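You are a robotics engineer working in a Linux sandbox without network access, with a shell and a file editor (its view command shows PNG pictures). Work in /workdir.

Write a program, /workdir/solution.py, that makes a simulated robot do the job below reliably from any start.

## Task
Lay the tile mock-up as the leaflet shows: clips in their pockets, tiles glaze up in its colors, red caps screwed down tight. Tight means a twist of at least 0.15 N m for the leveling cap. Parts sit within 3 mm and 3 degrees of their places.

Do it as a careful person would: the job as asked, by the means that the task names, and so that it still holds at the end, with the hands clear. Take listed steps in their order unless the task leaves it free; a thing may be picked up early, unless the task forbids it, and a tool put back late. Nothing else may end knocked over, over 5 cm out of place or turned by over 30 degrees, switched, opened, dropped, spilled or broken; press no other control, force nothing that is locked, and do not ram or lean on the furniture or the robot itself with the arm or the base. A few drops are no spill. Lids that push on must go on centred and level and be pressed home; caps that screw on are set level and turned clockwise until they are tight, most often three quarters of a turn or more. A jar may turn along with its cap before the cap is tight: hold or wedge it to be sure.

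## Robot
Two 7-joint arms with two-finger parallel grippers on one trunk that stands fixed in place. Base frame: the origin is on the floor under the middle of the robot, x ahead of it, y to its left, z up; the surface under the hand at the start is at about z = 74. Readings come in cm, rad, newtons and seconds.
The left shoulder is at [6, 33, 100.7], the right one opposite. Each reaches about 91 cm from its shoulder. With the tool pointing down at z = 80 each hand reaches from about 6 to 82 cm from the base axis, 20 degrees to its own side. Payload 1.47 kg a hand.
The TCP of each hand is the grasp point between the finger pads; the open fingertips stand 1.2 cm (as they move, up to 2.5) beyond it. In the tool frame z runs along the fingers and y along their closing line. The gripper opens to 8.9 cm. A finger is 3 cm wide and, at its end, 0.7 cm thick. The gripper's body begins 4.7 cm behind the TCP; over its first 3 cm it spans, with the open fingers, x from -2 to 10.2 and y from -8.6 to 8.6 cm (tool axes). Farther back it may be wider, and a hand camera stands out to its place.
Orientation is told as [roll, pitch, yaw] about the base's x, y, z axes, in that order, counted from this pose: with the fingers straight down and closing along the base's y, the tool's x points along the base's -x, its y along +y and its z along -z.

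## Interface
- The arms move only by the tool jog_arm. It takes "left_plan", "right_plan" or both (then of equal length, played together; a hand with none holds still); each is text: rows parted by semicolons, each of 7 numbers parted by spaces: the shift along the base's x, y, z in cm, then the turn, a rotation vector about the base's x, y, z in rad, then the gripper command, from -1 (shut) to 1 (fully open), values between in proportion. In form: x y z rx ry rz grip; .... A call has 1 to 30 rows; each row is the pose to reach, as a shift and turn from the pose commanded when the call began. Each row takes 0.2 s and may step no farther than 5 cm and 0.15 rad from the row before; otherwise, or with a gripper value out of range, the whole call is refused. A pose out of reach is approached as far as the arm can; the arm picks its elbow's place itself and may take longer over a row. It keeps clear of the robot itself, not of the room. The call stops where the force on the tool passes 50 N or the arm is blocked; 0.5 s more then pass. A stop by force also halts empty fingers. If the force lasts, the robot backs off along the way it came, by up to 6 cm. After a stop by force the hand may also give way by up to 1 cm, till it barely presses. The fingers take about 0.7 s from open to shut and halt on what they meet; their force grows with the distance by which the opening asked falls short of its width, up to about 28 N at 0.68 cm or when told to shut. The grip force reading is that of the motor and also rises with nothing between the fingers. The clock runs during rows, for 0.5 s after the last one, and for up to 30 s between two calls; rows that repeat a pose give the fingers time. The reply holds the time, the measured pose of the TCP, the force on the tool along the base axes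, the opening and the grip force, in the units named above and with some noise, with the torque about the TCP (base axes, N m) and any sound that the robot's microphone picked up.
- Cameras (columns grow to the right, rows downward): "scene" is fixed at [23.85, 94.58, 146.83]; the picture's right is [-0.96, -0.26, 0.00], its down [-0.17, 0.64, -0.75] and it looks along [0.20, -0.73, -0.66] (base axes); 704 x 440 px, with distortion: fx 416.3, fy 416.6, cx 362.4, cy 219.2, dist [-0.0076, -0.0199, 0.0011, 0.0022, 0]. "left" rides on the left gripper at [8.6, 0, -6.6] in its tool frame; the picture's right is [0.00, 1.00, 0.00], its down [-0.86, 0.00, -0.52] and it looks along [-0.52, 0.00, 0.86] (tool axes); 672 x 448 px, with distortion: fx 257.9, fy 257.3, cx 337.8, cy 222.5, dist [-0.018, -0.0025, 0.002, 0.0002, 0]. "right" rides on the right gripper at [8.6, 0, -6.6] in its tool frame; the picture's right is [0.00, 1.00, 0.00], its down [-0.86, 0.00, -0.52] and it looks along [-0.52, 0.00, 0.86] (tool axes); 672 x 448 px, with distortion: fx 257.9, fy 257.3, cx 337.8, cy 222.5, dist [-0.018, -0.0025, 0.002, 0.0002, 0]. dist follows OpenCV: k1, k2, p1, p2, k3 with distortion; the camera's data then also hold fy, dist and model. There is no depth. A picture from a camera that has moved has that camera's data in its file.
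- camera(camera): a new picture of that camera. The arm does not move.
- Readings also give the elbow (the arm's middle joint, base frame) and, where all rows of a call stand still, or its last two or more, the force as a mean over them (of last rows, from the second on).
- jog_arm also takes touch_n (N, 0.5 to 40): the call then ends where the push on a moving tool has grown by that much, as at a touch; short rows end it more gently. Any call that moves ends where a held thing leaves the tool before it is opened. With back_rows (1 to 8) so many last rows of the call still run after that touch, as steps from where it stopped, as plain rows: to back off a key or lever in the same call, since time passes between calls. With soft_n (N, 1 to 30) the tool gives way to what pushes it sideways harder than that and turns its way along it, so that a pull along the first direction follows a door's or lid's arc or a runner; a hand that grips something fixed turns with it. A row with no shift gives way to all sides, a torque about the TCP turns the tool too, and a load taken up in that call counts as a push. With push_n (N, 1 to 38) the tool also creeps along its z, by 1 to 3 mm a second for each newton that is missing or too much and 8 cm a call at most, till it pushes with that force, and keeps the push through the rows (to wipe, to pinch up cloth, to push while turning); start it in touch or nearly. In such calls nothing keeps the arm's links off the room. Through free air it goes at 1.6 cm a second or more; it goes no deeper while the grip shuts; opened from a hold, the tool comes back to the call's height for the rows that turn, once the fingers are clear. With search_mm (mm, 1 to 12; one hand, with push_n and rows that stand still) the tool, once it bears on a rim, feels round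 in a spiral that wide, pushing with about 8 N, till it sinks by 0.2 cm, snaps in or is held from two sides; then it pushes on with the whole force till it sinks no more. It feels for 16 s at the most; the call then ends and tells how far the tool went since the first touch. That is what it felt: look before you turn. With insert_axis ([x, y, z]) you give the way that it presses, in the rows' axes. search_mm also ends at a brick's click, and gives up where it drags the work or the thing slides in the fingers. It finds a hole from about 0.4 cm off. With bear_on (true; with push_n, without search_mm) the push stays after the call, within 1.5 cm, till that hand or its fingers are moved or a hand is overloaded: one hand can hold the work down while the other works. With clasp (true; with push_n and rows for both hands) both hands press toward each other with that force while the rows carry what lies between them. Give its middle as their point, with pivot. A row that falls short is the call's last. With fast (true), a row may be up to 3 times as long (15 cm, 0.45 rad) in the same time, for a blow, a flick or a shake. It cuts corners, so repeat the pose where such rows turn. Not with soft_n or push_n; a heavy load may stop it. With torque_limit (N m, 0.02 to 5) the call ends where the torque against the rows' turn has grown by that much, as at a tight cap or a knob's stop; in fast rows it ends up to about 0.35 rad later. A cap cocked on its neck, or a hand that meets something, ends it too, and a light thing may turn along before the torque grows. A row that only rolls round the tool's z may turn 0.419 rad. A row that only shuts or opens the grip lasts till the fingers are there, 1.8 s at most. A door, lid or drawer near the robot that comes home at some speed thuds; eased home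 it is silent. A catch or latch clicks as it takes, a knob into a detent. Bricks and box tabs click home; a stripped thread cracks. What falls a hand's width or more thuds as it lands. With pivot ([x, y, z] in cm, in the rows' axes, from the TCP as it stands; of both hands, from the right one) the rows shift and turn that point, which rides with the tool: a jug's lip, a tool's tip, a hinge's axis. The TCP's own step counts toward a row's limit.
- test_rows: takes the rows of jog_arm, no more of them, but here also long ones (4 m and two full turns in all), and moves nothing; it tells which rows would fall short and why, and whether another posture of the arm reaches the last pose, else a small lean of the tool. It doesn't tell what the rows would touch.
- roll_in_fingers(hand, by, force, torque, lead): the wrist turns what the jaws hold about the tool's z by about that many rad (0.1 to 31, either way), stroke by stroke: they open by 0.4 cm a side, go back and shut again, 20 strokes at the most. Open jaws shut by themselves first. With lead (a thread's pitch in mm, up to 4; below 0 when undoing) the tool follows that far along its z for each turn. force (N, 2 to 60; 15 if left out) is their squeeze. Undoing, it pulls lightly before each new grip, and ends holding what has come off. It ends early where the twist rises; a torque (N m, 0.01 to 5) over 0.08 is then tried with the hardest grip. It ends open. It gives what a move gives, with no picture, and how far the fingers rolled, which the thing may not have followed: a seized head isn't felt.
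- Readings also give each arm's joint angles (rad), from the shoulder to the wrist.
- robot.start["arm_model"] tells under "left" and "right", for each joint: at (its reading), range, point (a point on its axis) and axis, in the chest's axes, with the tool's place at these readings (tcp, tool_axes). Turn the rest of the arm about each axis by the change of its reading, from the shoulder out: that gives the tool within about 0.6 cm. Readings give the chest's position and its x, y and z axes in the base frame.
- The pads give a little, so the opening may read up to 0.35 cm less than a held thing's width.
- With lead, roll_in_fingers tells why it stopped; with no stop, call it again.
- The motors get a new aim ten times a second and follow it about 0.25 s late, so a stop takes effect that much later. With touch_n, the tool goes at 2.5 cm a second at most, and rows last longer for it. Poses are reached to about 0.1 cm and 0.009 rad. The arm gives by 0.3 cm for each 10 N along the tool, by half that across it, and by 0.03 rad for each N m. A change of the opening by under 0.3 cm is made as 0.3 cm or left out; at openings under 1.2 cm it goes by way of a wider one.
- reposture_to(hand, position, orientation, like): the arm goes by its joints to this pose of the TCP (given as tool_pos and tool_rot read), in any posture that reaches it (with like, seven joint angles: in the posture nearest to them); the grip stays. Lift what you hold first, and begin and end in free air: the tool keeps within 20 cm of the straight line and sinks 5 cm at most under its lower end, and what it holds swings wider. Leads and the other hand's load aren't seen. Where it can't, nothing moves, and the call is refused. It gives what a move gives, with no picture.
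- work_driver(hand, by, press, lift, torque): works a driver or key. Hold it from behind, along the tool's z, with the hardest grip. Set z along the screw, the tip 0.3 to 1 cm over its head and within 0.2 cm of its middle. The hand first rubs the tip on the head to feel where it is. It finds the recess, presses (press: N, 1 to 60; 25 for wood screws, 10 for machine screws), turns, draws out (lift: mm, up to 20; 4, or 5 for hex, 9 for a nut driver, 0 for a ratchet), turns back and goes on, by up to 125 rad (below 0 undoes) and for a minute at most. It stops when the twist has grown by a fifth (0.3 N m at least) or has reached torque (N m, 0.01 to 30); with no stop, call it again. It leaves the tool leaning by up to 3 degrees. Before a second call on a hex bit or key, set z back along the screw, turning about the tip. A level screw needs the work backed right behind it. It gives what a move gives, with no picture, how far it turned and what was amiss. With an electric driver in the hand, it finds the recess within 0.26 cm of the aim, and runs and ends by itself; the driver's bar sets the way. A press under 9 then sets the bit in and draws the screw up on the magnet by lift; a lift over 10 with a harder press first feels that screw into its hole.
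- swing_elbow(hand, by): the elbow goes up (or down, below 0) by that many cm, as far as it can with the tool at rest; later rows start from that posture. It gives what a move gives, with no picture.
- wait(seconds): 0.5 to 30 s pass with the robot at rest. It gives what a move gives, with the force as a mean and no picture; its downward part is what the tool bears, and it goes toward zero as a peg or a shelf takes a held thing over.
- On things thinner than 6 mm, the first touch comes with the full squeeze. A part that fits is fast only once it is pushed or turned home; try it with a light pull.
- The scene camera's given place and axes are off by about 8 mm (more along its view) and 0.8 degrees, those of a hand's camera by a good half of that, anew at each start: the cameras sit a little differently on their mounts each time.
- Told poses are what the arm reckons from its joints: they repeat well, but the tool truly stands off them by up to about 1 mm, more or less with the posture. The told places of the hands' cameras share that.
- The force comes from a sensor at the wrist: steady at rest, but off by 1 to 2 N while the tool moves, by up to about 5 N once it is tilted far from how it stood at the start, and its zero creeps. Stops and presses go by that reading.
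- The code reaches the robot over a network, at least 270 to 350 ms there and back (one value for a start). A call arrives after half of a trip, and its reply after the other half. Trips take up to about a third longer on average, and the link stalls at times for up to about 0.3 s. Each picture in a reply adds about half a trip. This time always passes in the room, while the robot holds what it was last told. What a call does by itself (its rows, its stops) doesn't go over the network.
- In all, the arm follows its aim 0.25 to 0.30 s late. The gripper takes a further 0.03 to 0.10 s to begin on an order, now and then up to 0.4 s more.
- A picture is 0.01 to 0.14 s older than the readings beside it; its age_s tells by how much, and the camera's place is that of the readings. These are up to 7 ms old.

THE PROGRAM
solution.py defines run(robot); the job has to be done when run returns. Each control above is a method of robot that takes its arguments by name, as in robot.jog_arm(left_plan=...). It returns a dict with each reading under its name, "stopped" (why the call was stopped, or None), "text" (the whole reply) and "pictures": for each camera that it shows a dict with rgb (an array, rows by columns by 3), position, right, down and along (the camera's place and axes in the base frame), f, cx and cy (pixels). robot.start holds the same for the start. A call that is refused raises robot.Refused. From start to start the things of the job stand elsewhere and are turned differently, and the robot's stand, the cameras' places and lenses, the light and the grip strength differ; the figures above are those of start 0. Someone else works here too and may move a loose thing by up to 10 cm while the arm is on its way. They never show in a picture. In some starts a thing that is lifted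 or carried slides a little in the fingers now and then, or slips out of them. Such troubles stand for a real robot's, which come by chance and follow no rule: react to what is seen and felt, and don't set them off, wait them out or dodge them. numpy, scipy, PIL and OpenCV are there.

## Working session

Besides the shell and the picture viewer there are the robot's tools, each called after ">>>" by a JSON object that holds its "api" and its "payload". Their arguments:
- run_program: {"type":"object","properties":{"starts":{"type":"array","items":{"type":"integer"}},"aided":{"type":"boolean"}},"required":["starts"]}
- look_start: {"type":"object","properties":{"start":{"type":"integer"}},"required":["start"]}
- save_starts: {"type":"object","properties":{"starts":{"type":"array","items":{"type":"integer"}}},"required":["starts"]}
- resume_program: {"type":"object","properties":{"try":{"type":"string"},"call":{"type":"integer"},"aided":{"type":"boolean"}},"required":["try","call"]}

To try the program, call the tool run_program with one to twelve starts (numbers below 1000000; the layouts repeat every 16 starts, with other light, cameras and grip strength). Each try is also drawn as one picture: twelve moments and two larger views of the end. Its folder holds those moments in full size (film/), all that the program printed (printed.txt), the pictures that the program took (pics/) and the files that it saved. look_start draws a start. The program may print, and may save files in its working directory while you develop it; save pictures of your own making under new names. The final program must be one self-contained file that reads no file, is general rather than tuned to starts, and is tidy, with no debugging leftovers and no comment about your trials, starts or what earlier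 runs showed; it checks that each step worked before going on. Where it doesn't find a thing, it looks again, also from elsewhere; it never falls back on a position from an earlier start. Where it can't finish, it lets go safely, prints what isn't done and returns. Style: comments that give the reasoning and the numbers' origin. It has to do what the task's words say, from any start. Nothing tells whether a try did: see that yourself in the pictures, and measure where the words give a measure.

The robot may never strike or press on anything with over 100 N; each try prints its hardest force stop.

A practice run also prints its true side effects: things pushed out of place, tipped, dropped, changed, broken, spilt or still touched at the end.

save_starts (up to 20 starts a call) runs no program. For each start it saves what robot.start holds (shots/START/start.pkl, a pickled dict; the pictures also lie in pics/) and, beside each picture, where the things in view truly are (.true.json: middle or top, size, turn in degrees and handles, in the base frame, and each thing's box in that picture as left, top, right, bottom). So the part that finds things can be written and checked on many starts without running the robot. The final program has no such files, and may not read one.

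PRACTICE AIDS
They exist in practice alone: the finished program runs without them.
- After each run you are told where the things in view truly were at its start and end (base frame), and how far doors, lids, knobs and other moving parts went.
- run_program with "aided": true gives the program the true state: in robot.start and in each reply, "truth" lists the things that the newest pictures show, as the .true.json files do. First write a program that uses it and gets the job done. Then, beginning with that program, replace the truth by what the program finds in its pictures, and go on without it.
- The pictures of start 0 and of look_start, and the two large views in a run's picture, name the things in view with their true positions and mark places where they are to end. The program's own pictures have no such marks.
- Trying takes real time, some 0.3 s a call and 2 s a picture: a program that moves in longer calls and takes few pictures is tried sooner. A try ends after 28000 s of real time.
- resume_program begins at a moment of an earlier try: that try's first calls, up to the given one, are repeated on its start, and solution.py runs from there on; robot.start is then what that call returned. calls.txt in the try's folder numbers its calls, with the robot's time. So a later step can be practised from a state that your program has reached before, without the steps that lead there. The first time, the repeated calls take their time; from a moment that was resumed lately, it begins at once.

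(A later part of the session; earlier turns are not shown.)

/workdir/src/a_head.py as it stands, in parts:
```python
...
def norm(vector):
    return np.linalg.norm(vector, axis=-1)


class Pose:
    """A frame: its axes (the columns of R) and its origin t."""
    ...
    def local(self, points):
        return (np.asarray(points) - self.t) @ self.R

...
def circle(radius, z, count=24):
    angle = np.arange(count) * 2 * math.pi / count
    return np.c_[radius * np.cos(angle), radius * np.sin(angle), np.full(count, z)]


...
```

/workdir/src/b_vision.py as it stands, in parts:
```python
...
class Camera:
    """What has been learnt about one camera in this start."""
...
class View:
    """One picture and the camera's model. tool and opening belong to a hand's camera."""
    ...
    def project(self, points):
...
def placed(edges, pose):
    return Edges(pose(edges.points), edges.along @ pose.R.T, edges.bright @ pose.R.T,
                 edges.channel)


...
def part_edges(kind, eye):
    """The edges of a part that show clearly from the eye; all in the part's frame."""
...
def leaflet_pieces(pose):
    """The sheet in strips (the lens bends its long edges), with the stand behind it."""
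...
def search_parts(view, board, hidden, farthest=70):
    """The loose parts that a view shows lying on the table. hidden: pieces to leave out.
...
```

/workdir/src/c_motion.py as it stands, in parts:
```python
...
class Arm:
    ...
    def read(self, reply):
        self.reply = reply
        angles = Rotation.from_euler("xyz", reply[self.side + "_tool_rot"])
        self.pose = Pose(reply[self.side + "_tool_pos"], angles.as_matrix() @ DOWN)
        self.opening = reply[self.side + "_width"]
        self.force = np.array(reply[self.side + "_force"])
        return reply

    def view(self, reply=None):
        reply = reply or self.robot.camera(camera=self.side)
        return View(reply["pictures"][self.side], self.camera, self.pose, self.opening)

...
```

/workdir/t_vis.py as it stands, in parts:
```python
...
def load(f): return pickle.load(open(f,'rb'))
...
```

```bash
cd /workdir && cat src/c_motion.py src/d_setup.py src/dev.py src/x_survey.py
```

```text
# --------------------------------------------------------------------------------------
# Moving the arms
# --------------------------------------------------------------------------------------

DOWN = np.diag([-1.0, 1.0, -1.0])   # the tool's axes at roll = pitch = yaw = 0
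FULL_OPENING = 8.9
# From the arm's model: the last joint lies 24.7 cm behind the TCP and 7.6 cm off the
# wrist's centre, which the stretched arm holds 64.9 cm from the shoulder.
HAND_LENGTH, WRIST_OFFSET, ARM_SPAN = 24.7, 7.6, 63.3
MOST_TWIST = 2.45                   # the last joint ends at 3.05; the rest is the elbow's play
CARRY = 6.0                         # clears a cap on the board, which stands 5.1 cm high


class Setback(Exception):
    """A step didn't work; the caller looks again and tries anew."""


def tool_pose(position, yaw, lean=0.0):
    """The tool pointing down, then leant about its closing line so that its camera rises."""
    return Pose(position, turn(yaw * UP) @ turn((0, lean, 0)) @ DOWN)


def lean_of(tool):
    return math.asin(np.clip(tool.R[2, 0], -1, 1))


class Obstacle:
    """A box on a pose, or with a radius an upright cylinder."""

    def __init__(self, pose, half_x, half_y, height, radius=0.0):
        self.pose, self.radius = pose * Pose((0, 0, height / 2)), radius
        self.half = np.array([half_x, half_y, height / 2])

    def distance(self, points):
        outside = np.maximum(np.abs(self.pose.local(points)) - self.half, 0)
        return np.hypot(np.maximum(norm(outside[..., :2]) - self.radius, 0), outside[..., 2])


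def part_obstacles(part):
    if part.kind == "clip":
        return [Obstacle(part.pose, *PLATE_HALF, PLATE_HEIGHT),
                Obstacle(part.pose, *STEM_HALF, CLIP_HEIGHT)]
    if part.kind == "cap":
        return [Obstacle(part.pose, 0, 0, 0.5, CAP_FLANGE),
                Obstacle(part.pose, 0, 0, CAP_HEIGHT, CAP_BODY)]
    return [Obstacle(part.pose, TILE_HALF_LENGTH[part.kind], TILE_HALF_WIDTH, TILE_HEIGHT)]


def leaflet_obstacle(pose):
    """A block behind the sheet, thick enough to take in the stand."""
    return Obstacle(pose * SHEET * Pose((9, 0, -1)), 9, SHEET_WIDTH / 2, SHEET_HEIGHT + 1)


def clearance(spheres, obstacles):
    """The least gap between spheres (rows of x, y, z, radius) and obstacles."""
    return min((float((obstacle.distance(spheres[..., :3]) - spheres[..., 3]).min())
                for obstacle in obstacles), default=math.inf)


def finger_spheres(tool, opening):
    tip = finger_length(opening)
    spheres = np.array([(x * (1.5 - radius), side * (opening / 2 + radius), tip - back, radius)
                        for back, radius in ((0.35, 0.35), (1.2, 0.45), (2.2, 0.55), (3.3, 0.7))
                        for x in (-1, -0.5, 0, 0.5, 1) for side in (-1, 1)])
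    return np.c_[tool(spheres[:, :3]), spheres[:, 3]]


class Arm:
    def __init__(self, robot, side):
        self.robot, self.side = robot, side
        self.sign = 1 if side == "left" else -1
        chest = Pose(robot.start["chest position"], np.array(robot.start["chest axes"], float).T)
        self.shoulder = chest(robot.start["arm_model"][side]["point"][1])
        self.camera = Camera()
        self.read(robot.start)
        self.aim = self.pose            # the commanded pose, from which rows are counted
        self.asked_opening = self.opening

    def read(self, reply):
        self.reply = reply
        angles = Rotation.from_euler("xyz", reply[self.side + "_tool_rot"])
        self.pose = Pose(reply[self.side + "_tool_pos"], angles.as_matrix() @ DOWN)
        self.opening = reply[self.side + "_width"]
        self.force = np.array(reply[self.side + "_force"])
        return reply

    def view(self, reply=None):
        reply = reply or self.robot.camera(camera=self.side)
        return View(reply["pictures"][self.side], self.camera, self.pose, self.opening)

    # ---- what the arm can do ----

    def bearing(self, position):
        return math.atan2(position[1] - self.shoulder[1], position[0] - self.shoulder[0])

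    def twist(self, tool):
        """The tool's yaw from where its camera faces away from the shoulder.

        That is the middle of the last joint's range.
        """
        return wrap(tool.yaw - self.bearing(tool.t) - math.pi)

    def twisted(self, position, twist, lean=0.0):
        return tool_pose(position, self.bearing(position) + math.pi + twist, lean)

    def wrist(self, tool):
        """The last joint and the wrist's centre, with the arm in one plane with the tool."""
        joint = tool((0, 0, -HAND_LENGTH))
        outward = (joint - self.shoulder) @ tool.R * (1, 1, 0)
        return joint, joint - WRIST_OFFSET * tool.R @ outward / norm(outward)

    def spare_reach(self, tool):
        """How many cm the arm has to spare at a pose; below 0 where it can't take it."""
        joint, centre = self.wrist(tool)
        x, y, _ = (joint - centre) @ tool.R
        span = norm(centre - self.shoulder)
        # Nearer than 17 cm the arm is folded up.
        if max(abs(math.atan2(y, x)), abs(self.twist(tool))) > MOST_TWIST or span < 17:
            return -math.inf
        return ARM_SPAN - span

    def spheres(self, tool, opening):
        """The hand above the fingers, its camera, the wrist and the forearm as spheres."""
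        tip, half = finger_length(opening), opening / 2
        hand = np.array([(0, half + 1.4, tip - 5.6, 1.8), (0, -half - 1.4, tip - 5.6, 1.8),
                         (0, half + 1.5, -7.5, 2.7), (0, -half - 1.5, -7.5, 2.7),
                         (8.6, 0, -6.9, 2.5), (6, 0, -10.5, 2.5), (-4.5, 0, -13, 3.0),
                         (0, 0, -10, 5.2), (0, 0, -15, 5.2), (0, 0, -20, 5.2)])
        joint, centre = self.wrist(tool)
        back = (self.shoulder - centre) / norm(self.shoulder - centre)
        arm = np.array([joint, centre, centre + 9 * back, centre + 18 * back])
        return np.r_[np.c_[tool(hand[:, :3]), hand[:, 3]], np.c_[arm, [6.5] * 4]]

    # ---- moves ----

    def play(self, poses, openings, **options):
        """Runs rows through the poses. Returns the reply."""
        rows = []
        for pose, opening in zip(poses, openings):
            grip = np.clip(2 * opening / FULL_OPENING - 1, -1, 1)
            row = (*(pose.t - self.aim.t), *turn_vector(pose.R @ self.aim.R.T), grip)
            rows.append(" ".join(f"{value:.4f}" for value in row))
        reply = self.read(self.robot.jog_arm(**{self.side + "_plan": ";".join(rows)}, **options))
        self.asked_opening = openings[-1]
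        # Where a call ends early or falls short, the robot counts on from where it is.
        arrived = not reply["stopped"] and self.is_at(poses[-1]) and "push_n" not in options
        self.aim = poses[-1] if arrived else self.pose
        return reply

    def is_at(self, pose):
        """Within about twice what the joints' steps leave over."""
        return (norm(pose.t - self.pose.t) < 0.25
                and norm(turn_vector(pose.R @ self.pose.R.T)) < 0.018)

    def line(self, goal, step):
        """Poses from the aim to the goal, each a row's length apart at the most."""
        shift, rotation = goal.t - self.aim.t, turn_vector(goal.R @ self.aim.R.T)
        count = max(1, math.ceil(norm(shift) / step), math.ceil(norm(rotation) / 0.14))
        return [Pose(self.aim.t + shift * k, turn(rotation * k) @ self.aim.R)
                for k in np.arange(1, count + 1) / count]

    def follow(self, poses, opening=None):
        """Moves through free air."""
        opening = self.asked_opening if opening is None else opening
        # 20 rows keep a call's turn under half a turn, where a rotation vector wraps.
        for first in range(0, len(poses), 20):
            rows = poses[first:first + 20]
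            if norm(rows[0].t - self.aim.t) > 4.9 or norm(
                    turn_vector(rows[0].R @ self.aim.R.T)) > 0.148:
                rows = self.line(rows[0], 4)[:10] + rows[1:]
            if self.play(rows, [opening] * len(rows))["stopped"]:
                raise Setback(f"{self.side} arm stopped: {self.reply['stopped']}")
        if not self.is_at(poses[-1]):
            rows = self.line(poses[-1], 3)[:20]
            self.play(rows, [opening] * len(rows))
            if not self.is_at(poses[-1]):
                raise Setback(f"{self.side} arm falls short of {poses[-1].t.round(1)}")

    def move(self, goal, opening=None, step=3.0):
        self.follow(self.line(goal, step), opening)

    def feel(self, goal, force=3.0, step=0.3):
        """Moves slowly toward the goal. Returns whether it was stopped by a touch."""
        rows = self.line(goal, max(step, norm(goal.t - self.aim.t) / 29))
        return bool(self.play(rows, [self.asked_opening] * len(rows), touch_n=force)["stopped"])

    def set_opening(self, opening):
        self.play([self.aim], [opening])

    def route(self, goal, obstacles, opening, load=None):
        """Rows to the goal that keep the hand, and what it holds, off the obstacles.

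        The twist runs evenly, so the last joint stays in its range. Where the straight
        way is barred, the hand draws back toward the robot. load: spheres in the tool's frame.
        """
        joint = self.sign * self.reply[self.side + "_joint angles"][6]
        start = np.r_[self.aim.t, joint + wrap(self.twist(self.aim) - joint), lean_of(self.aim)]
        end = np.r_[goal.t, self.twist(goal), lean_of(goal)]

        def gap(tool):
            spheres = [self.spheres(tool, opening), finger_spheres(tool, opening)]
            if load is not None:
                spheres.append(np.c_[tool(load[:, :3]), load[:, 3]])
            return clearance(np.vstack(spheres), obstacles)

        least = min(1.5, gap(self.aim) - 0.2, gap(goal) - 0.2)
        for back in (None, 0, 5, 10, 15, 20, 28):
            stops = [start, end]
            if back is not None:
                x = min(start[0], end[0]) - back
                stops[1:1] = [np.r_[x, start[1:]], np.r_[x, end[1:]]]
            poses = []
            for a, b in zip(stops, stops[1:]):
                swing = abs(b[3] - a[3] + self.bearing(b) - self.bearing(a))
                count = max(1, math.ceil(norm(b[:3] - a[:3]) / 4),
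                            math.ceil(math.hypot(swing, b[4] - a[4]) / 0.14))
                while True:     # the bearing runs unevenly along a line near the shoulder
                    leg = [self.twisted(s[:3], *s[3:]) for s in np.linspace(a, b, count + 1)]
                    if all(norm(turn_vector(p.R @ q.R.T)) < 0.145 for p, q in zip(leg, leg[1:])):
                        break
                    count += 1
                poses += leg[1:]
            if min(map(gap, poses)) > least:
                return poses[:-1] + [goal]
        raise Setback(f"no clear way for the {self.side} arm")


# --------------------------------------------------------------------------------------
# Knowing where things are
# --------------------------------------------------------------------------------------

BOARD_SPREAD = (0.3, 0.3, 0.04, 0, 0, 0.01)     # the arm's own error is about 1 mm at the most


class Bench:
    """The two arms and what is known of the things on the table."""

    def __init__(self, robot):
        self.robot = robot
        self.arms = [Arm(robot, side) for side in ("left", "right")]
        self.scene = Camera()
        self.board = self.leaflet = None
        self.loose = []             # parts on the table
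        self.laid = []              # parts in their places, with poses in the board's frame
        self.table_top = np.zeros((0, 2))       # points that are known to lie on the table

    @property
    def table(self):
        return TABLE_GUESS if self.board is None else self.board.t[2] - BOARD_FLOOR

    def laid_parts(self):
        return [Part(part.kind, self.board * part.pose) for part in self.laid]

    def tall_obstacles(self):
        return [] if self.leaflet is None else [leaflet_obstacle(self.leaflet)]

    def board_obstacle(self):
        foot = self.board * Pose((0, (BOARD_FRONT + BOARD_BACK) / 2, -BOARD_FLOOR))
        return Obstacle(foot, BOARD_X, (BOARD_BACK - BOARD_FRONT) / 2, BOARD_FLOOR + RIB_HEIGHT)

    def low_obstacles(self, but=None):
        parts = [part for part in self.loose if part is not but] + self.laid_parts()
        return [obstacle for part in parts for obstacle in part_obstacles(part)]

    def hidden(self):
        """What a search for loose parts must not look at."""
        pieces = [piece for part in self.laid_parts() for piece in part.pieces()]
        return pieces + (leaflet_pieces(self.leaflet) if self.leaflet else [])

    # ---- going places ----

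    def park(self, arm):
        """Beside its shoulder's line, high up, where the other hand never needs to be."""
        place = np.r_[arm.shoulder[:2] + (30, 9 * arm.sign), self.table + 24]
        if norm(arm.aim.t - place) > 1:
            self.rise(arm)
            goal = arm.twisted(place, np.clip(arm.twist(arm.aim), -1, 1))
            arm.follow(arm.route(goal, self.tall_obstacles(), arm.asked_opening))

    def rise(self, arm):
        """Straight up, till the fingertips pass over everything but the leaflet."""
        lowest = finger_spheres(arm.aim, arm.opening)[:, 2].min() - 0.35
        if lowest < self.table + CARRY - 0.5:
            arm.move(arm.aim.shifted((self.table + CARRY - lowest) * UP))

    def travel(self, arm, goal, opening=None, load=None):
        for other in self.arms:
            if other is not arm:
                self.park(other)
        self.rise(arm)
        widest = arm.opening if opening is None else max(arm.opening, opening)
        arm.follow(arm.route(goal, self.tall_obstacles(), widest, load), opening)

    def can_hover(self, arm, tool, opening=FULL_OPENING, margin=1.0):
        return (arm.spare_reach(tool) > 0
                and clearance(arm.spheres(tool, opening), self.tall_obstacles()) > margin)

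    def look_from(self, arm, position, twist, lean, opening=FULL_OPENING):
        """A view from there, or from nearer the shoulder if reach or the leaflet ask for it."""
        position = np.array(position, float)
        for _ in range(25):
            tool = arm.twisted(position, twist, lean)
            if self.can_hover(arm, tool, margin=3):
                self.travel(arm, tool, opening)
                return arm.view()
            position[:2] += 0.04 * (arm.shoulder - position)[:2]
        raise Setback(f"the {arm.side} hand finds no place to look from")

    def lookouts(self):
        """Poses to search the table from, as (arm, position, twist, lean), the best first.

        A lean of 0.55 turns the camera straight down.
        """
        for radius, bearing, height, twist, lean in (
                (45, 0.0, 28, 0.0, 0.65), (33, 0.0, 22, 0.0, 0.2), (45, -0.2, 26, 2.2, 0.0),
                (64, 0.0, 20, 0.0, 0.55), (50, 0.35, 22, -0.8, 0.45), (52, -0.55, 22, 0.8, 0.45),
                (32, -0.8, 20, -1.2, 0.45), (66, -0.35, 18, -0.7, 0.55), (35, 0.5, 20, 1.0, 0.45)):
            for arm in self.arms:
                angle = arm.sign * bearing
                place = arm.shoulder[:2] + radius * np.array([math.cos(angle), math.sin(angle)])
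                yield arm, np.r_[place, self.table + height], -arm.sign * twist, lean

    # ---- the board and the leaflet ----

    def spot_board(self, view):
        """Searches one view for the board, and takes its pose if the edges bear it out."""
        floor = self.table + BOARD_FLOOR
        _, pose = search_board(view, floor, self.laid)
        if pose is None:
            return False
        spread = (1, 1, 0.04, 0, 0, 0.03) if view.camera.calibrated else (1, 1, 1, 0.02, 0.02, 0.03)
        fit = fit_board(view, pose, spread, self.laid, reaches=(8, 4, 3, 2))
        # A false match, or the board turned about, bears out 15 % to 70 % of the edges.
        if fit.share < 0.75 or fit.count < 60:
            return False
        self.board = Pose.level(*fit.pose.t[:2], floor, fit.pose.yaw)
        return True

    def find_board(self, views=()):
        if any(map(self.spot_board, views)):
            return
        if self.board is not None:
            for arm, twist in product(self.arms, (0.0, 1.5)):
                position = np.r_[self.board.t[:2], self.table + 24]
                if self.spot_board(self.look_from(arm, position, twist, 0.5)):
                    return
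        if not any(self.spot_board(self.look_from(*lookout)) for lookout in self.lookouts()):
            raise Setback("the board isn't to be seen")

    def find_leaflet(self, views):
        """Takes the best match among the views; a true one scores 0.45 to 0.9."""
        score, pose = max((search_leaflet([view], self.table) for view in views),
                          key=lambda found: found[0])
        if score > 0.4:
            self.leaflet = pose
        return score > 0.4

    def calibrate_hand(self, arm):
        """Looks at the board from all round and feels its floor, to learn the camera's mount."""
        views = []
        way = 1 if arm.twist(arm.aim) < 0 else -1
        for twist, lean, height, shift in ((-1.9, 0.1, 17, (-4, 4)), (-0.9, 0.4, 14, (-7, 9)),
                                           (0.3, 0.3, 17, (-1, 2)), (1.3, 0.35, 13, (-6, 3))):
            position = np.r_[self.board.t[:2] + np.multiply(shift, (1, arm.sign)),
                             self.table + height]
            views.append(self.look_from(arm, position, way * twist, lean))
        board = calibrate(views, self.board, 1.0)
        if board is None:
            self.find_board(views[::-1])
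            return False
        self.board = board
        # The shut fingers are 3 by 1.4 cm and fit into any cell.
        spot = min((board((x, y, 0)) for row in ROWS for _, x, y in row if abs(x) < 10),
                   key=lambda point: norm(point - arm.shoulder))
        tool = min((tool_pose(spot + finger_length(0) * UP, board.yaw + k * math.pi)
                    for k in (0, 1)), key=lambda pose: abs(arm.twist(pose)))
        self.travel(arm, tool.shifted(CARRY * UP), 0.0)
        if fit_board(arm.view(), board, BOARD_SPREAD).share < 0.6:
            self.find_board()
            return False
        arm.move(tool.shifted(0.8 * UP))
        if not arm.feel(tool.shifted(-0.6 * UP), 2.0, 0.1):
            raise Setback("the board's floor isn't where it was seen")
        floor = arm.pose.t[2] - finger_length(0)
        self.rise(arm)
        board = calibrate(views, Pose.level(*board.t[:2], floor, board.yaw), 0.02)
        if board is None:
            return False
        self.board = board
        arm.camera.wood = np.median([wood_tint(view, board) for view in views], 0)
        return True

    def set_up(self):
        start = self.robot.start
        views = [arm.view(start) for arm in self.arms] + [View(start["pictures"]["scene"], self.scene)]
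        self.find_leaflet(views)
        self.find_board(views)
        for arm in self.arms:
            if not any(self.calibrate_hand(arm) for _ in range(4)):
                raise Setback(f"the {arm.side} camera can't be calibrated")


import pickle as _pk, time as _time, traceback as _tb
_LOG=open('log.txt','w')
def log(*a): print(*a,file=_LOG,flush=True)
def fp(p): return '(%.2f %.2f %.2f y%.1f t%.1f)'%(*p.t,math.degrees(p.yaw),math.degrees(min(p.tilt,math.pi-p.tilt)))
_STD=('stopped','text','clock','truth','pictures','chest position','chest axes','taken')
class Rec:
    def __init__(s,r): s.r=r;s.start=r.start;s.Refused=r.Refused;s.n=0;s.f=open('rec.pkl','wb');s.truth=r.start.get('truth');_pk.dump(('start',{},dict(r.start)),s.f)
    def __getattr__(s,name):
        def call(**kw):
            try: r=getattr(s.r,name)(**kw)
            except s.r.Refused as e: log('REFUSED',name,kw,e);raise
            s.n+=1;_pk.dump((name,kw,dict(r)),s.f);s.f.flush();s.truth=r.get('truth',s.truth)
            ex={k:v for k,v in r.items() if k not in _STD and not k.startswith(('left_','right_')) and 'joints allow' not in k and 'as much as was asked' not in str(v)}
            if name in('camera','test_rows'): log('  #%d'%s.n,name,kw.get('camera',''),ex or '');return r
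            h='left' if 'left_plan' in kw or kw.get('hand')=='left' else 'right' if name!='wait' else getattr(s,'h','left');s.h=h
            log('  #%d %.0fs'%(s.n,r['clock']),name[:4],h[0],{k:v for k,v in kw.items() if 'plan' not in k and k!='hand'} or '',r[h+'_tool_pos'],r[h+'_tool_rot'],'F',r[h+'_force'],'M',r[h+'_moment'],'w',r[h+'_width'],'el',round(r[h+'_elbow'][2]),'q7',r[h+'_joint angles'][6],'STOP' if r['stopped'] else '',ex or '')
            return r
        return call
def run(robot):
    robot=Rec(robot);b=Bench(robot)
    try:
        b.set_up()
        log('board',fp(b.board),'leaf',fp(b.leaflet),[(a.camera.mount.round(3),a.camera.wood) for a in b.arms])
        V=[]
        for lo in sorted(list(b.lookouts())[:8],key=lambda l:l[0].sign):
            v=b.look_from(*lo);V.append((lo[0].side,robot.n))
        _pk.dump(dict(board=(b.board.t,b.board.R),leaf=(b.leaflet.t,b.leaflet.R),cams={a.side:(a.camera.mount,a.camera.wood) for a in b.arms},V=V),open('state.pkl','wb'))
    except Exception: log(_tb.format_exc());print('FAILED')
```

```bash
cd /workdir && ls runs/008_start1 runs/008_start6; cat runs/008_start1/log.txt | cut -c1-220; cat t_vis.py
```

```text
runs/008_start1:
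calls.txt
film
film.png
log.txt
pics
printed.txt
rec.pkl
solution.py
state.pkl

runs/008_start6:
calls.txt
film
film.png
log.txt
pics
printed.txt
rec.pkl
solution.py
state.pkl
  #1 8s jog_ r  [36.02, -41.99, 98.0] [-0.002, 0.0, -2.435] F [-0.1, 0.2, 0.0] M [-0.03, -0.02, -0.01] w 8.88 el 126 q7 -0.616  
  #2 11s jog_ l  [49.25, 18.58, 90.96] [0.0, 0.101, 0.916] F [0.0, 0.2, 0.1] M [-0.02, 0.0, 0.0] w 8.88 el 130 q7 -2.019  
  #3 camera left 
  #4 14s jog_ l  [46.25, 23.64, 87.97] [0.0, 0.403, 2.014] F [-0.6, 0.9, -0.2] M [-0.12, -0.08, -0.01] w 8.88 el 130 q7 -1.435  
  #5 camera left 
  #6 17s jog_ l  [52.26, 16.63, 90.92] [0.002, 0.3, 3.1] F [-0.9, 1.0, 0.3] M [-0.14, -0.09, -0.05] w 8.88 el 130 q7 0.459  
  #7 camera left 
  #8 20s jog_ l  [47.25, 17.58, 86.99] [0.002, 0.349, -2.197] F [0.0, 0.3, 0.3] M [-0.07, 0.02, -0.01] w 8.88 el 130 q7 1.794  
  #9 camera left 
  #10 26s jog_ l  [44.67, 22.78, 83.79] [-0.003, 0.003, 1.572] F [-0.1, 0.2, 0.3] M [-0.04, -0.02, 0.01] w 0.0 el 130 q7 -1.312  
  #11 camera left 
  #12 28s jog_ l  [44.65, 22.82, 78.6] [-0.001, 0.003, 1.574] F [0.0, 0.2, 0.0] M [-0.05, -0.01, 0.0] w 0.0 el 129 q7 -1.332  
  #13 30s jog_ l {'touch_n': 2.0} [44.68, 22.76, 77.84] [-0.003, 0.003, 1.574] F [0.0, 0.0, 0.6] M [-0.01, 0.01, 0.0] w 0.0 el 129 q7 -1.333 STOP 
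  #14 32s jog_ l  [44.68, 22.76, 82.41] [-0.005, 0.004, 1.574] F [-0.2, 0.1, 0.0] M [-0.02, -0.03, 0.0] w 0.0 el 130 q7 -1.314  
  #15 34s jog_ l  [35.93, 42.04, 98.08] [0.002, 0.003, 2.428] F [0.0, 0.5, 0.4] M [-0.07, 0.0, 0.01] w 0.0 el 128 q7 -0.88  
  #16 39s jog_ r  [49.01, 11.03, 90.97] [0.0, 0.103, -0.444] F [-0.1, -0.1, -0.3] M [0.03, -0.03, -0.01] w 8.88 el 122 q7 -2.122  
  #17 camera right 
  #18 42s jog_ r  [46.02, 6.0, 88.02] [-0.002, 0.396, -1.47] F [0.6, -0.2, -0.3] M [0.05, 0.06, 0.01] w 8.88 el 127 q7 -1.524  
  #19 camera right 
  #20 45s jog_ r  [52.04, 12.96, 91.0] [0.0, 0.298, -2.653] F [-0.2, -0.3, -0.2] M [0.05, -0.04, 0.02] w 8.88 el 122 q7 -0.016  
  #21 camera right 
  #22 48s jog_ r  [46.94, 12.06, 87.05] [-0.003, 0.349, 2.676] F [-0.5, 0.5, -0.1] M [-0.05, -0.08, 0.01] w 8.88 el 117 q7 1.049  
  #23 camera right 
  #24 53s jog_ r  [44.8, 7.27, 83.61] [-0.003, 0.002, -1.562] F [-0.5, 0.1, -0.2] M [-0.02, -0.06, 0.0] w 0.0 el 124 q7 -1.045  
  #25 camera right 
  #26 55s jog_ r  [44.82, 7.29, 78.44] [-0.003, 0.003, -1.565] F [0.0, 0.4, 0.1] M [-0.05, -0.01, 0.0] w 0.0 el 122 q7 -1.093  
  #27 56s jog_ r {'touch_n': 2.0} [44.79, 7.25, 78.24] [-0.003, 0.002, -1.565] F [-0.1, -0.1, 0.4] M [0.01, -0.03, 0.0] w 0.0 el 122 q7 -1.094 STOP 
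  #28 58s jog_ r  [44.79, 7.3, 82.24] [-0.001, 0.003, -1.564] F [-0.3, 0.2, 0.2] M [-0.02, -0.05, -0.02] w 0.0 el 123 q7 -1.054  
board (52.96 15.04 75.81 y-89.6 t0.0) leaf (78.80 23.25 74.00 y-0.8 t0.0) [(array([ 0.461, -0.255, -0.102,  0.004, -0.   , -0.009]), array([ 0.06124794, -0.18017519], dtype=float32)), (array([-0.187,  0.268, -0.4  , -0.0
  #29 59s jog_ r  [44.83, 7.3, 82.9] [-0.001, 0.003, -1.564] F [-0.2, 0.2, -0.1] M [-0.04, -0.04, -0.01] w 0.0 el 123 q7 -1.047  
  #30 63s jog_ r  [51.05, -33.04, 102.43] [-0.002, 0.648, -3.14] F [-0.6, 0.3, -0.3] M [-0.04, -0.1, -0.02] w 8.88 el 128 q7 0.422  
  #31 camera right 
  #32 65s jog_ r  [38.99, -32.97, 96.38] [0.0, 0.201, -3.138] F [-0.9, -0.1, 0.3] M [0.02, -0.09, 0.0] w 8.88 el 126 q7 0.34  
  #33 camera right 
  #34 70s jog_ r  [50.17, -23.99, 100.42] [0.0, -0.002, -0.74] F [-0.4, -0.2, 0.0] M [0.02, -0.08, -0.01] w 8.88 el 129 q7 -1.904  
  #35 camera right 
  #36 75s jog_ r  [70.05, -32.92, 94.46] [-0.005, 0.548, -3.14] F [-0.9, 0.3, 0.1] M [-0.03, -0.12, -0.02] w 8.88 el 127 q7 0.304  
  #37 camera right 
  #38 78s jog_ r  [36.02, -41.93, 98.38] [0.002, 0.009, 2.847] F [-0.3, -0.2, 0.0] M [0.02, -0.05, 0.0] w 8.88 el 127 q7 -0.239  
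  #39 81s jog_ l  [50.99, 33.06, 102.51] [-0.003, 0.647, 3.133] F [-1.0, 0.6, 0.2] M [-0.12, -0.09, -0.12] w 8.88 el 129 q7 -0.089  
  #40 camera left 
  #41 83s jog_ l  [38.95, 33.08, 96.46] [0.004, 0.208, 3.131] F [-0.3, 0.4, -0.2] M [-0.07, -0.05, -0.02] w 8.88 el 127 q7 -0.073  
  #42 camera left 
  #43 88s jog_ l  [50.09, 24.09, 100.46] [0.005, 0.002, 0.737] F [0.0, 0.0, -0.2] M [-0.02, -0.01, 0.0] w 8.88 el 130 q7 -2.192  
  #44 camera left 
  #45 93s jog_ l  [69.99, 33.07, 94.49] [-0.004, 0.546, 3.133] F [-0.7, 0.6, 0.2] M [-0.1, -0.07, -0.08] w 8.88 el 127 q7 -0.237  
  #46 camera left 
import pickle,json,time,sys
exec(open('src/a_head.py').read()+open('src/b_vision.py').read())
def load(f): return pickle.load(open(f,'rb'))
def toolpose(p,o): return Pose(p,Rotation.from_euler('xyz',o).as_matrix()@np.diag([-1.,1,-1]))
def startviews(i):
    s=load(f'shots/{i}/start.pkl')
    return {c:View(s['pictures'][c],Camera(),*((toolpose(s[c+'_tool_pos'],s[c+'_tool_rot']),s[c+'_width']) if c!='scene' else ())) for c in('left','right','scene')},json.load(open(f'shots/{i}/pics/000_scene.true.json'))['things']
if __name__=='__main__':
  for i in range(32):
    V,T=startviews(i);b=T[0];tb=Pose.level(*b['centre'][:2],75.4,math.radians(b['yaw']));tb=tb*Pose((0,.6,0));o=''
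    t=time.time()
    for c,v in V.items():
        sc,p=search_board(v,75.4);f=fit_board(v,p,(1,1,1,.02,.02,.03),reaches=(8,4,3,2));o+=' %s %.2f d%.1f a%4.0f sh%.2f n%3d|'%(c[0],sc,norm(p.t-tb.t),math.degrees(wrap(p.yaw-tb.yaw)),f.share,f.count)
    t1=time.time()
    if i<20:
        for vs in (['left'],['scene']):
            sc,p=search_leaflet([V[c] for c in vs],74);o+=' L %.2f %.1f %.1f %3.0f'%(sc,*p.t[:2],math.degrees(p.yaw))
    print(i,o,'%.0f %.0f'%(t1-t,time.time()-t1),flush=True)
```

```bash
cd /workdir && cat runs/008_start6/log.txt | cut -c1-200 | sed -n '10,16p;24,32p'; python3 - <<'E'
import pickle
def stream(f):
    F=open(f,'rb');o=[]
    while True:
        try:o.append(pickle.load(F))
        except EOFError: return o
S=stream('runs/008_start1/rec.pkl')
for i in (13,27): print(S[i][1]);print(S[i][2]['text']);print(S[i][2]['stopped'])
for r in (1,6): print(pickle.load(open(f'runs/008_start{r}/state.pkl','rb')))
E
```

```text
  #10 24s jog_ l  [51.3, 22.16, 83.83] [-0.005, 0.0, 1.607] F [-0.2, -0.2, 0.0] M [0.03, -0.02, 0.01] w 0.0 el 125 q7 -1.772  
  #11 camera left 
  #12 26s jog_ l  [51.38, 22.22, 78.59] [0.0, -0.004, 1.611] F [0.0, 0.4, 0.1] M [-0.04, -0.02, 0.0] w 0.0 el 124 q7 -1.838  
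  #13 29s jog_ l {'touch_n': 2.0} [51.35, 22.18, 77.84] [-0.002, -0.002, 1.609] F [0.1, -0.3, 0.0] M [0.04, 0.02, 0.0] w 0.0 el 123 q7 -1.848 STOP 
  #14 30s jog_ l  [51.37, 22.25, 82.36] [-0.004, -0.002, 1.609] F [0.0, 0.1, -0.1] M [-0.02, 0.0, 0.0] w 0.0 el 125 q7 -1.766  
  #15 32s jog_ l  [35.96, 42.0, 97.96] [0.005, 0.005, 2.431] F [-0.2, 0.0, 0.0] M [0.01, -0.04, 0.01] w 0.0 el 124 q7 -1.508  
  #16 37s jog_ r  [55.91, 10.7, 91.08] [0.0, 0.099, 1.962] F [0.4, 0.6, -0.3] M [-0.08, 0.05, -0.02] w 8.88 el 117 q7 2.033  
  #24 49s jog_ r  [51.95, 6.7, 83.82] [-0.002, 0.005, -1.543] F [-0.2, -0.2, -0.2] M [0.02, -0.04, 0.0] w 0.0 el 120 q7 -0.564  
  #25 camera right 
  #26 51s jog_ r  [51.98, 6.78, 78.45] [-0.005, 0.0, -1.541] F [-0.4, 0.6, -0.2] M [-0.08, -0.05, 0.0] w 0.0 el 118 q7 -0.538  
  #27 53s jog_ r {'touch_n': 2.0} [51.95, 6.74, 77.85] [-0.003, 0.0, -1.541] F [-0.5, 0.1, 0.3] M [-0.02, -0.07, -0.01] w 0.0 el 117 q7 -0.534 STOP 
  #28 55s jog_ r  [52.0, 6.68, 82.19] [-0.003, 0.0, -1.541] F [-0.1, -0.1, -0.9] M [0.01, -0.02, 0.0] w 0.0 el 119 q7 -0.562  
board (59.96 14.75 75.42 y-88.1 t0.0) leaf (80.50 21.15 74.00 y-4.0 t0.0) [(array([-0.426,  0.201,  0.312,  0.002, -0.002, -0.009]), array([ 0.124897  , -0.20276475], dtype=float32)), (array([-0.515, 
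  #29 58s jog_ r  [51.0, -33.01, 101.98] [-0.004, 0.651, 3.14] F [-0.1, 0.3, 0.2] M [-0.03, 0.0, -0.03] w 8.88 el 127 q7 -0.59  
  #30 camera right 
  #31 60s jog_ r  [38.98, -32.95, 96.06] [0.004, 0.203, -3.14] F [-0.7, 1.0, 0.0] M [-0.12, -0.06, -0.03] w 8.88 el 124 q7 -0.459  
{'left_plan': '0.0000 0.0000 -0.1000 0.0000 0.0000 0.0000 -1.0000;0.0000 0.0000 -0.2000 0.0000 0.0000 0.0000 -1.0000;0.0000 0.0000 -0.3000 0.0000 0.0000 0.0000 -1.0000;0.0000 0.0000 -0.4000 0.0000 0.0000 0.0000 -1.0000;0.0000 0.0000 -0.5000 0.0000 0.0000 0.0000 -1.0000;0.0000 0.0000 -0.6000 0.0000 0.0000 0.0000 -1.0000;0.0000 0.0000 -0.7000 0.0000 0.0000 0.0000 -1.0000;0.0000 0.0000 -0.8000 0.0000 0.0000 0.0000 -1.0000;0.0000 0.0000 -0.9000 0.0000 0.0000 0.0000 -1.0000;0.0000 0.0000 -1.0000 0.0000 0.0000 0.0000 -1.0000;0.0000 0.0000 -1.1000 0.0000 0.0000 0.0000 -1.0000;0.0000 0.0000 -1.2000 0.0000 0.0000 0.0000 -1.0000;0.0000 0.0000 -1.3000 0.0000 0.0000 0.0000 -1.0000;0.0000 0.0000 -1.4000 0.0000 0.0000 0.0000 -1.0000', 'touch_n': 2.0}
clock: 30.4
left_tool_pos: [44.68, 22.76, 77.84]
left_tool_rot: [-0.003, 0.003, 1.574]
left_force: [0.0, 0.0, 0.6]
left_moment: [-0.01, 0.01, 0.0]
left_width: 0.0
left_gripper_force: 22.4
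left_joint angles: [0.354, 0.14, -0.094, 2.508, 0.033, 0.49, -1.333]
left_elbow: [14.91, 30.21, 128.99]
right_tool_pos: [36.04, -41.97, 98.0]
right_tool_rot: [-0.002, 0.0, -2.433]
right_force: [-0.1, 0.0, -0.1]
right_moment: [0.01, -0.02, -0.01]
right_width: 8.88
right_gripper_force: 0.2
right_joint angles: [0.475, -0.7, -0.627, 2.489, -0.405, 1.276, -0.618]
right_elbow: [-6.53, -42.92, 125.89]
left joints allow a turn about the tool's z of: [1.745, -4.538]
chest position: [-0.01, -0.0, 100.7]
chest axes: [[1.0, 0.0, 0.0], [0.0, 1.0, 0.0], [0.0, 0.0, 1.0]]
stopped in row 10 (left hand): the force on the tool changed by as much as was asked; the commanded pose now lies on the row's line, as far along as the tool got
stopped in row 10 (left hand): the force on the tool changed by as much as was asked; the commanded pose now lies on the row's line, as far along as the tool got
{'right_plan': '0.0000 0.0000 -0.1000 0.0000 0.0000 0.0000 -1.0000;0.0000 0.0000 -0.2000 0.0000 0.0000 0.0000 -1.0000;0.0000 0.0000 -0.3000 0.0000 0.0000 0.0000 -1.0000;0.0000 0.0000 -0.4000 0.0000 0.0000 0.0000 -1.0000;0.0000 0.0000 -0.5000 0.0000 0.0000 0.0000 -1.0000;0.0000 0.0000 -0.6000 0.0000 0.0000 0.0000 -1.0000;0.0000 0.0000 -0.7000 0.0000 0.0000 0.0000 -1.0000;0.0000 0.0000 -0.8000 0.0000 0.0000 0.0000 -1.0000;0.0000 0.0000 -0.9000 0.0000 0.0000 0.0000 -1.0000;0.0000 0.0000 -1.0000 0.0000 0.0000 0.0000 -1.0000;0.0000 0.0000 -1.1000 0.0000 0.0000 0.0000 -1.0000;0.0000 0.0000 -1.2000 0.0000 0.0000 0.0000 -1.0000;0.0000 0.0000 -1.3000 0.0000 0.0000 0.0000 -1.0000;0.0000 0.0000 -1.4000 0.0000 0.0000 0.0000 -1.0000', 'touch_n': 2.0}
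clock: 56.3
left_tool_pos: [35.97, 42.03, 98.08]
left_tool_rot: [0.001, 0.0, 2.426]
left_force: [-0.2, 0.2, 0.1]
left_moment: [-0.04, -0.04, 0.01]
left_width: 0.0
left_gripper_force: 23.2
left_joint angles: [-0.01, -0.571, -0.241, 2.505, -0.138, 1.199, -0.88]
left_elbow: [-5.6, 34.09, 128.1]
right_tool_pos: [44.79, 7.25, 78.24]
right_tool_rot: [-0.003, 0.002, -1.565]
right_force: [-0.1, -0.1, 0.4]
right_moment: [0.01, -0.03, 0.0]
right_width: 0.0
right_gripper_force: 22.2
right_joint angles: [1.335, 0.639, -0.599, 1.845, 0.489, 0.81, -1.094]
right_elbow: [13.81, -13.3, 121.6]
right joints allow a turn about the tool's z of: [4.538, -2.793]
chest position: [-0.01, -0.0, 100.7]
chest axes: [[1.0, 0.0, 0.0], [0.0, 1.0, 0.0], [0.0, 0.0, 1.0]]
stopped in row 4 (right hand): the force on the tool changed by as much as was asked; the commanded pose now lies on the row's line, as far along as the tool got
stopped in row 4 (right hand): the force on the tool changed by as much as was asked; the commanded pose now lies on the row's line, as far along as the tool got
{'board': (array([52.95847786, 15.04341467, 75.80894154]), array([[ 0.00724209,  0.99997378,  0.        ],
       [-0.99997378,  0.00724209,  0.        ],
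       [ 0.        ,  0.        ,  1.        ]])), 'leaf': (array([78.8 , 23.25, 74.  ]), array([[ 0.999902  ,  0.01399954,  0.        ],
       [-0.01399954,  0.999902  ,  0.        ],
       [ 0.        ,  0.        ,  1.        ]])), 'cams': {'left': (array([ 4.60596285e-01, -2.54509880e-01, -1.01796554e-01,  4.15950502e-03,
       -1.82089343e-04, -8.53565845e-03]), array([ 0.06124794, -0.18017519], dtype=float32)), 'right': (array([-0.18704308,  0.2675981 , -0.40047781, -0.00203107,  0.00149241,
       -0.00334052]), array([ 0.11549389, -0.17442405], dtype=float32))}, 'V': [('right', 31), ('right', 33), ('right', 35), ('right', 37), ('left', 40), ('left', 42), ('left', 44), ('left', 46)]}
{'board': (array([59.96428269, 14.75123257, 75.42285324]), array([[ 0.03291098,  0.99945829,  0.        ],
       [-0.99945829,  0.03291098,  0.        ],
       [ 0.        ,  0.        ,  1.        ]])), 'leaf': (array([80.5 , 21.15, 74.  ]), array([[ 0.997551  ,  0.06994285,  0.        ],
       [-0.06994285,  0.997551  ,  0.        ],
       [ 0.        ,  0.        ,  1.        ]])), 'cams': {'left': (array([-0.42600786,  0.20110348,  0.31165995,  0.00169388, -0.00152499,
       -0.00923657]), array([ 0.124897  , -0.20276475], dtype=float32)), 'right': (array([-0.51538215, -0.03125423, -0.02193523,  0.00108675, -0.00332909,
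       -0.00825286]), array([ 0.1362238 , -0.20572901], dtype=float32))}, 'V': [('right', 30), ('right', 32), ('right', 34), ('right', 36), ('left', 39), ('left', 41), ('left', 43), ('left', 45)]}
```

```bash
cd /workdir && cat > t_lib.py <<'E'
import pickle,json,time,sys,glob
exec(open('src/a_head.py').read()+open('src/b_vision.py').read()+open('src/c_motion.py').read())
def load(f): return pickle.load(open(f,'rb'))
def stream(f):
    F=open(f,'rb');o=[]
    while True:
        try:o.append(pickle.load(F))
        except EOFError: return o
def toolpose(p,o): return Pose(p,Rotation.from_euler('xyz',o).as_matrix()@np.diag([-1.,1,-1]))
def fp(p): return '(%.2f %.2f %.2f y%.1f t%.1f)'%(*p.t,math.degrees(p.yaw),math.degrees(min(p.tilt,math.pi-p.tilt)))
def cams(st):
    C={}
    for s,(m,w) in st['cams'].items():
        C[s]=Camera();C[s].mount=m;C[s].wood=w;C[s].calibrated=True
    return C
def view_at(S,n,C):
    side=S[n][1]['camera'];k=n
    while side+'_tool_pos' not in S[k][2]: k-=1
    r=S[k][2]
    return View(S[n][2]['pictures'][side],C[side],toolpose(r[side+'_tool_pos'],r[side+'_tool_rot']),r[side+'_width'])
def truth(i):
    T={}
    for c in('scene','left','right'):
        for t in json.load(open(f'shots/{i}/pics/000_{c}.true.json'))['things']:
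            T[(t['name'],tuple(t['centre']))]=t
    return list(T.values())
def draw(view,parts,scale=2,col=(255,0,255)):
    im=cv2.resize(np.uint8(view.rgb),None,fx=scale,fy=scale,interpolation=cv2.INTER_CUBIC)
    for p in parts:
        e=placed(part_edges(p.kind,p.pose.local(view.pose.t)),p.pose)
        for q in view.project(e.points): cv2.circle(im,tuple(np.int32(np.round(((q+.5)*scale-.5)*4))),3,col,-1,shift=2)
    return im
def save(im,f='v/a.png'): cv2.imwrite(f,im[...,::-1])
E
cat > t_parts.py <<'E'
from t_lib import *
for run in sys.argv[1:]:
    i=int(run.split('start')[1]);S=stream(run+'/rec.pkl');st=load(run+'/state.pkl');C=cams(st)
    board=Pose(*st['board']);board.t[2]=75.42;leaf=Pose(*st['leaf']);T=truth(i)
    if i==1: print([(t['name'],t['centre'],t.get('yaw')) for t in T])
    ims=[]
    for side,n in st['V']:
        v=view_at(S,n,C);t=time.time();P,plan=search_parts(v,board,leaflet_pieces(leaf));print(side,n,'%.1fs'%(time.time()-t))
        for p in P:
            b=min(T,key=lambda t:norm(np.array(t['centre'][:2])-p.pose.t[:2]))
            print('   ',p.kind,fp(p.pose),'sc %.2f d %.0f'%(p.score,p.distance),'|',b['name'],(p.pose.t[:2]-b['centre'][:2]).round(2),b.get('yaw'))
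        ims.append(draw(v,P,1))
    save(np.vstack([np.hstack(ims[k:k+2]) for k in range(0,8,2)]))
E
python3 t_parts.py runs/008_start6
```

```text
right 30 1.3s
    yellow (69.68 -13.34 74.02 y28.6 t0.0) sc 0.98 d 46 | half tile [-0.02  0.06] -152.0
    orange (61.83 -36.02 74.02 y149.4 t0.0) sc 0.97 d 39 | half tile [-0.07  0.08] 149.0
    orange (82.81 -17.91 74.02 y97.5 t0.0) sc 0.96 d 50 | half tile [-0.09  0.09] 97.0
    cap (45.93 -36.85 74.02 y-0.0 t0.0) sc 0.64 d 40 | leveling cap [ 3.63 -6.75] -12.0
    clip (46.24 -7.20 74.02 y3.7 t0.0) sc 0.90 d 47 | leveling clip [-0.06  0.1 ] -177.0
    clip (49.72 -24.17 74.02 y24.9 t0.0) sc 0.90 d 40 | leveling clip [-0.08  0.03] 25.0
    clip (76.07 -21.84 74.02 y143.6 t0.0) sc 0.89 d 46 | leveling clip [-0.03  0.06] 144.0
    cap (57.05 -20.86 74.02 y-0.0 t0.0) sc 0.59 d 40 | leveling clip [7.25 3.34] 25.0
    cap (66.42 -24.53 74.02 y-0.0 t0.0) sc 0.54 d 41 | leveling clip [-9.68 -2.63] 144.0
    clip (57.93 -9.14 74.02 y33.0 t0.0) sc 0.82 d 45 | leveling clip [-0.07  0.16] 32.0
    white (85.30 -2.43 74.02 y177.0 t0.0) sc 0.51 d 58 | half tile [ 2.4  15.57] 97.0
    cap (42.37 -30.03 74.02 y-0.0 t0.0) sc 0.46 d 40 | leveling cap [0.07 0.07] -12.0
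    white (35.43 4.00 74.02 y89.9 t0.0) sc 0.30 d 56 | leveling clip [-10.87  11.3 ] -177.0
right 32 0.5s
    cap (57.09 -20.79 74.02 y-0.0 t0.0) sc 0.72 d 34 | leveling clip [7.29 3.41] 25.0
    cap (45.91 -36.90 74.02 y-0.0 t0.0) sc 0.67 d 30 | leveling cap [ 3.61 -6.8 ] -12.0
    yellow (47.66 -14.29 74.02 y16.0 t0.0) sc 0.63 d 35 | half tile [-0.04  0.01] 16.0
    clip (49.78 -24.13 74.02 y24.8 t0.0) sc 0.88 d 31 | leveling clip [-0.02  0.07] 25.0
    clip (46.27 -7.14 74.02 y3.3 t0.0) sc 0.87 d 39 | leveling clip [-0.03  0.16] -177.0
    cap (42.28 -29.96 74.02 y-0.0 t0.0) sc 0.47 d 30 | leveling cap [-0.02  0.14] -12.0
    clip (58.01 -8.81 74.02 y122.2 t0.0) sc 0.75 d 40 | leveling clip [0.01 0.49] 32.0
right 34 1.1s
    orange (82.68 -18.00 74.02 y97.3 t0.0) sc 0.99 d 51 | half tile [-0.22  0.  ] 97.0
    orange (61.76 -36.04 74.02 y149.4 t0.0) sc 0.96 d 41 | half tile [-0.14  0.06] 149.0
    yellow (69.59 -13.39 74.02 y28.5 t0.0) sc 0.96 d 42 | half tile [-0.11  0.01] -152.0
    yellow (47.63 -14.34 74.02 y16.2 t0.0) sc 0.95 d 33 | half tile [-0.07 -0.04] 16.0
    cap (45.84 -36.83 74.02 y-0.0 t0.0) sc 0.79 d 37 | leveling cap [ 3.54 -6.73] -12.0
    cap (56.96 -20.84 74.02 y-0.0 t0.0) sc 0.72 d 35 | leveling clip [7.16 3.36] 25.0
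    cap (42.29 -30.01 74.02 y-0.0 t0.0) sc 0.71 d 35 | leveling cap [-0.01  0.09] -12.0
    cap (66.31 -24.52 74.02 y-0.0 t0.0) sc 0.70 d 40 | leveling clip [-9.79 -2.62] 144.0
    white (88.52 -2.46 74.02 y-3.1 t0.0) sc 0.66 d 58 | half tile [ 5.62 15.54] 97.0
    clip (49.72 -24.25 74.02 y24.8 t0.0) sc 0.91 d 34 | leveling clip [-0.08 -0.05] 25.0
    clip (57.92 -9.23 74.02 y32.5 t0.0) sc 0.90 d 37 | leveling clip [-0.08  0.07] 32.0
    clip (46.24 -7.29 74.02 y3.3 t0.0) sc 0.87 d 35 | leveling clip [-0.06  0.01] -177.0
    clip (76.01 -21.89 74.02 y144.8 t0.0) sc 0.86 d 46 | leveling clip [-0.09  0.01] 144.0
right 36 0.8s
    orange (61.82 -36.09 74.02 y149.4 t0.0) sc 0.99 d 33 | half tile [-0.08  0.01] 149.0
    orange (82.83 -18.01 74.02 y97.5 t0.0) sc 0.92 d 34 | half tile [-0.07 -0.01] 97.0
    white (89.31 -2.88 74.02 y-3.0 t0.0) sc 0.66 d 45 | half tile [ 6.41 15.12] 97.0
    yellow (69.71 -13.48 74.02 y28.3 t0.0) sc 0.65 d 36 | half tile [ 0.01 -0.08] -152.0
    clip (49.64 -24.24 74.02 y24.4 t0.0) sc 0.92 d 40 | leveling clip [-0.16 -0.04] 25.0
    clip (76.08 -21.91 74.02 y143.8 t0.0) sc 0.86 d 32 | leveling clip [-0.02 -0.01] 144.0
    clip (57.89 -9.22 74.02 y32.4 t0.0) sc 0.71 d 41 | leveling clip [-0.11  0.08] 32.0
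    cap (66.55 -24.64 74.02 y-0.0 t0.0) sc 0.40 d 32 | leveling clip [-9.55 -2.74] 144.0
left 39 2.4s
    yellow (47.86 -14.53 74.02 y15.9 t0.0) sc 0.99 d 62 | half tile [ 0.16 -0.23] 16.0
    white (48.71 58.72 74.02 y21.0 t0.0) sc 0.96 d 46 | wall tile [-0.29 -0.18] 21.0
    yellow (69.99 -13.37 74.02 y28.9 t0.0) sc 0.96 d 63 | half tile [0.29 0.03] -152.0
    white (62.63 61.07 74.02 y79.9 t0.0) sc 0.95 d 48 | wall tile [-0.27 -0.13] -100.0
    white (66.34 41.43 74.02 y-0.4 t0.0) sc 0.94 d 41 | wall tile [-0.16  0.03] -1.0
    teal (76.21 55.91 74.02 y47.8 t0.0) sc 0.93 d 50 | wall tile [-0.29  0.11] -133.0
    teal (49.46 37.67 74.02 y176.0 t0.0) sc 0.90 d 39 | wall tile [-0.14 -0.03] -4.0
    teal (49.32 47.32 74.02 y12.1 t0.0) sc 0.83 d 41 | wall tile [-0.18 -0.08] 12.0
    white (90.50 -10.69 74.02 y140.3 t0.0) sc 0.56 d 69 | half tile [7.6  7.31] 97.0
    clip (46.45 -7.55 74.02 y3.7 t0.0) sc 0.82 d 56 | leveling clip [ 0.15 -0.25] -177.0
    clip (58.18 -9.43 74.02 y32.8 t0.0) sc 0.77 d 58 | leveling clip [ 0.18 -0.13] 32.0
left 41 1.2s
    white (48.74 58.92 74.02 y21.0 t0.0) sc 0.96 d 39 | wall tile [-0.26  0.02] 21.0
    teal (49.44 37.78 74.02 y175.9 t0.0) sc 0.84 d 30 | wall tile [-0.16  0.08] -4.0
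    teal (49.31 47.36 74.02 y12.1 t0.0) sc 0.60 d 33 | wall tile [-0.19 -0.04] 12.0
left 43 1.7s
    white (62.41 60.98 74.02 y80.1 t0.0) sc 0.98 d 57 | wall tile [-0.49 -0.22] -100.0
    white (66.16 41.34 74.02 y-0.3 t0.0) sc 0.90 d 45 | wall tile [-0.34 -0.06] -1.0
    teal (49.34 37.70 74.02 y175.9 t0.0) sc 0.88 d 38 | wall tile [-0.26  0.  ] -4.0
    teal (75.98 55.75 74.02 y47.7 t0.0) sc 0.86 d 59 | wall tile [-0.52 -0.05] -133.0
    teal (49.25 47.25 74.02 y12.7 t0.0) sc 0.80 d 44 | wall tile [-0.25 -0.15] 12.0
    white (46.22 57.77 74.02 y20.7 t0.0) sc 0.46 d 51 | wall tile [-2.78 -1.13] 21.0
left 45 1.1s
    white (62.71 60.92 74.02 y79.8 t0.0) sc 0.95 d 42 | wall tile [-0.19 -0.28] -100.0
    white (66.46 41.33 74.02 y-0.6 t0.0) sc 0.94 d 32 | wall tile [-0.04 -0.07] -1.0
    teal (49.47 37.56 74.02 y-3.6 t0.0) sc 0.50 d 39 | wall tile [-0.13 -0.14] -4.0
```

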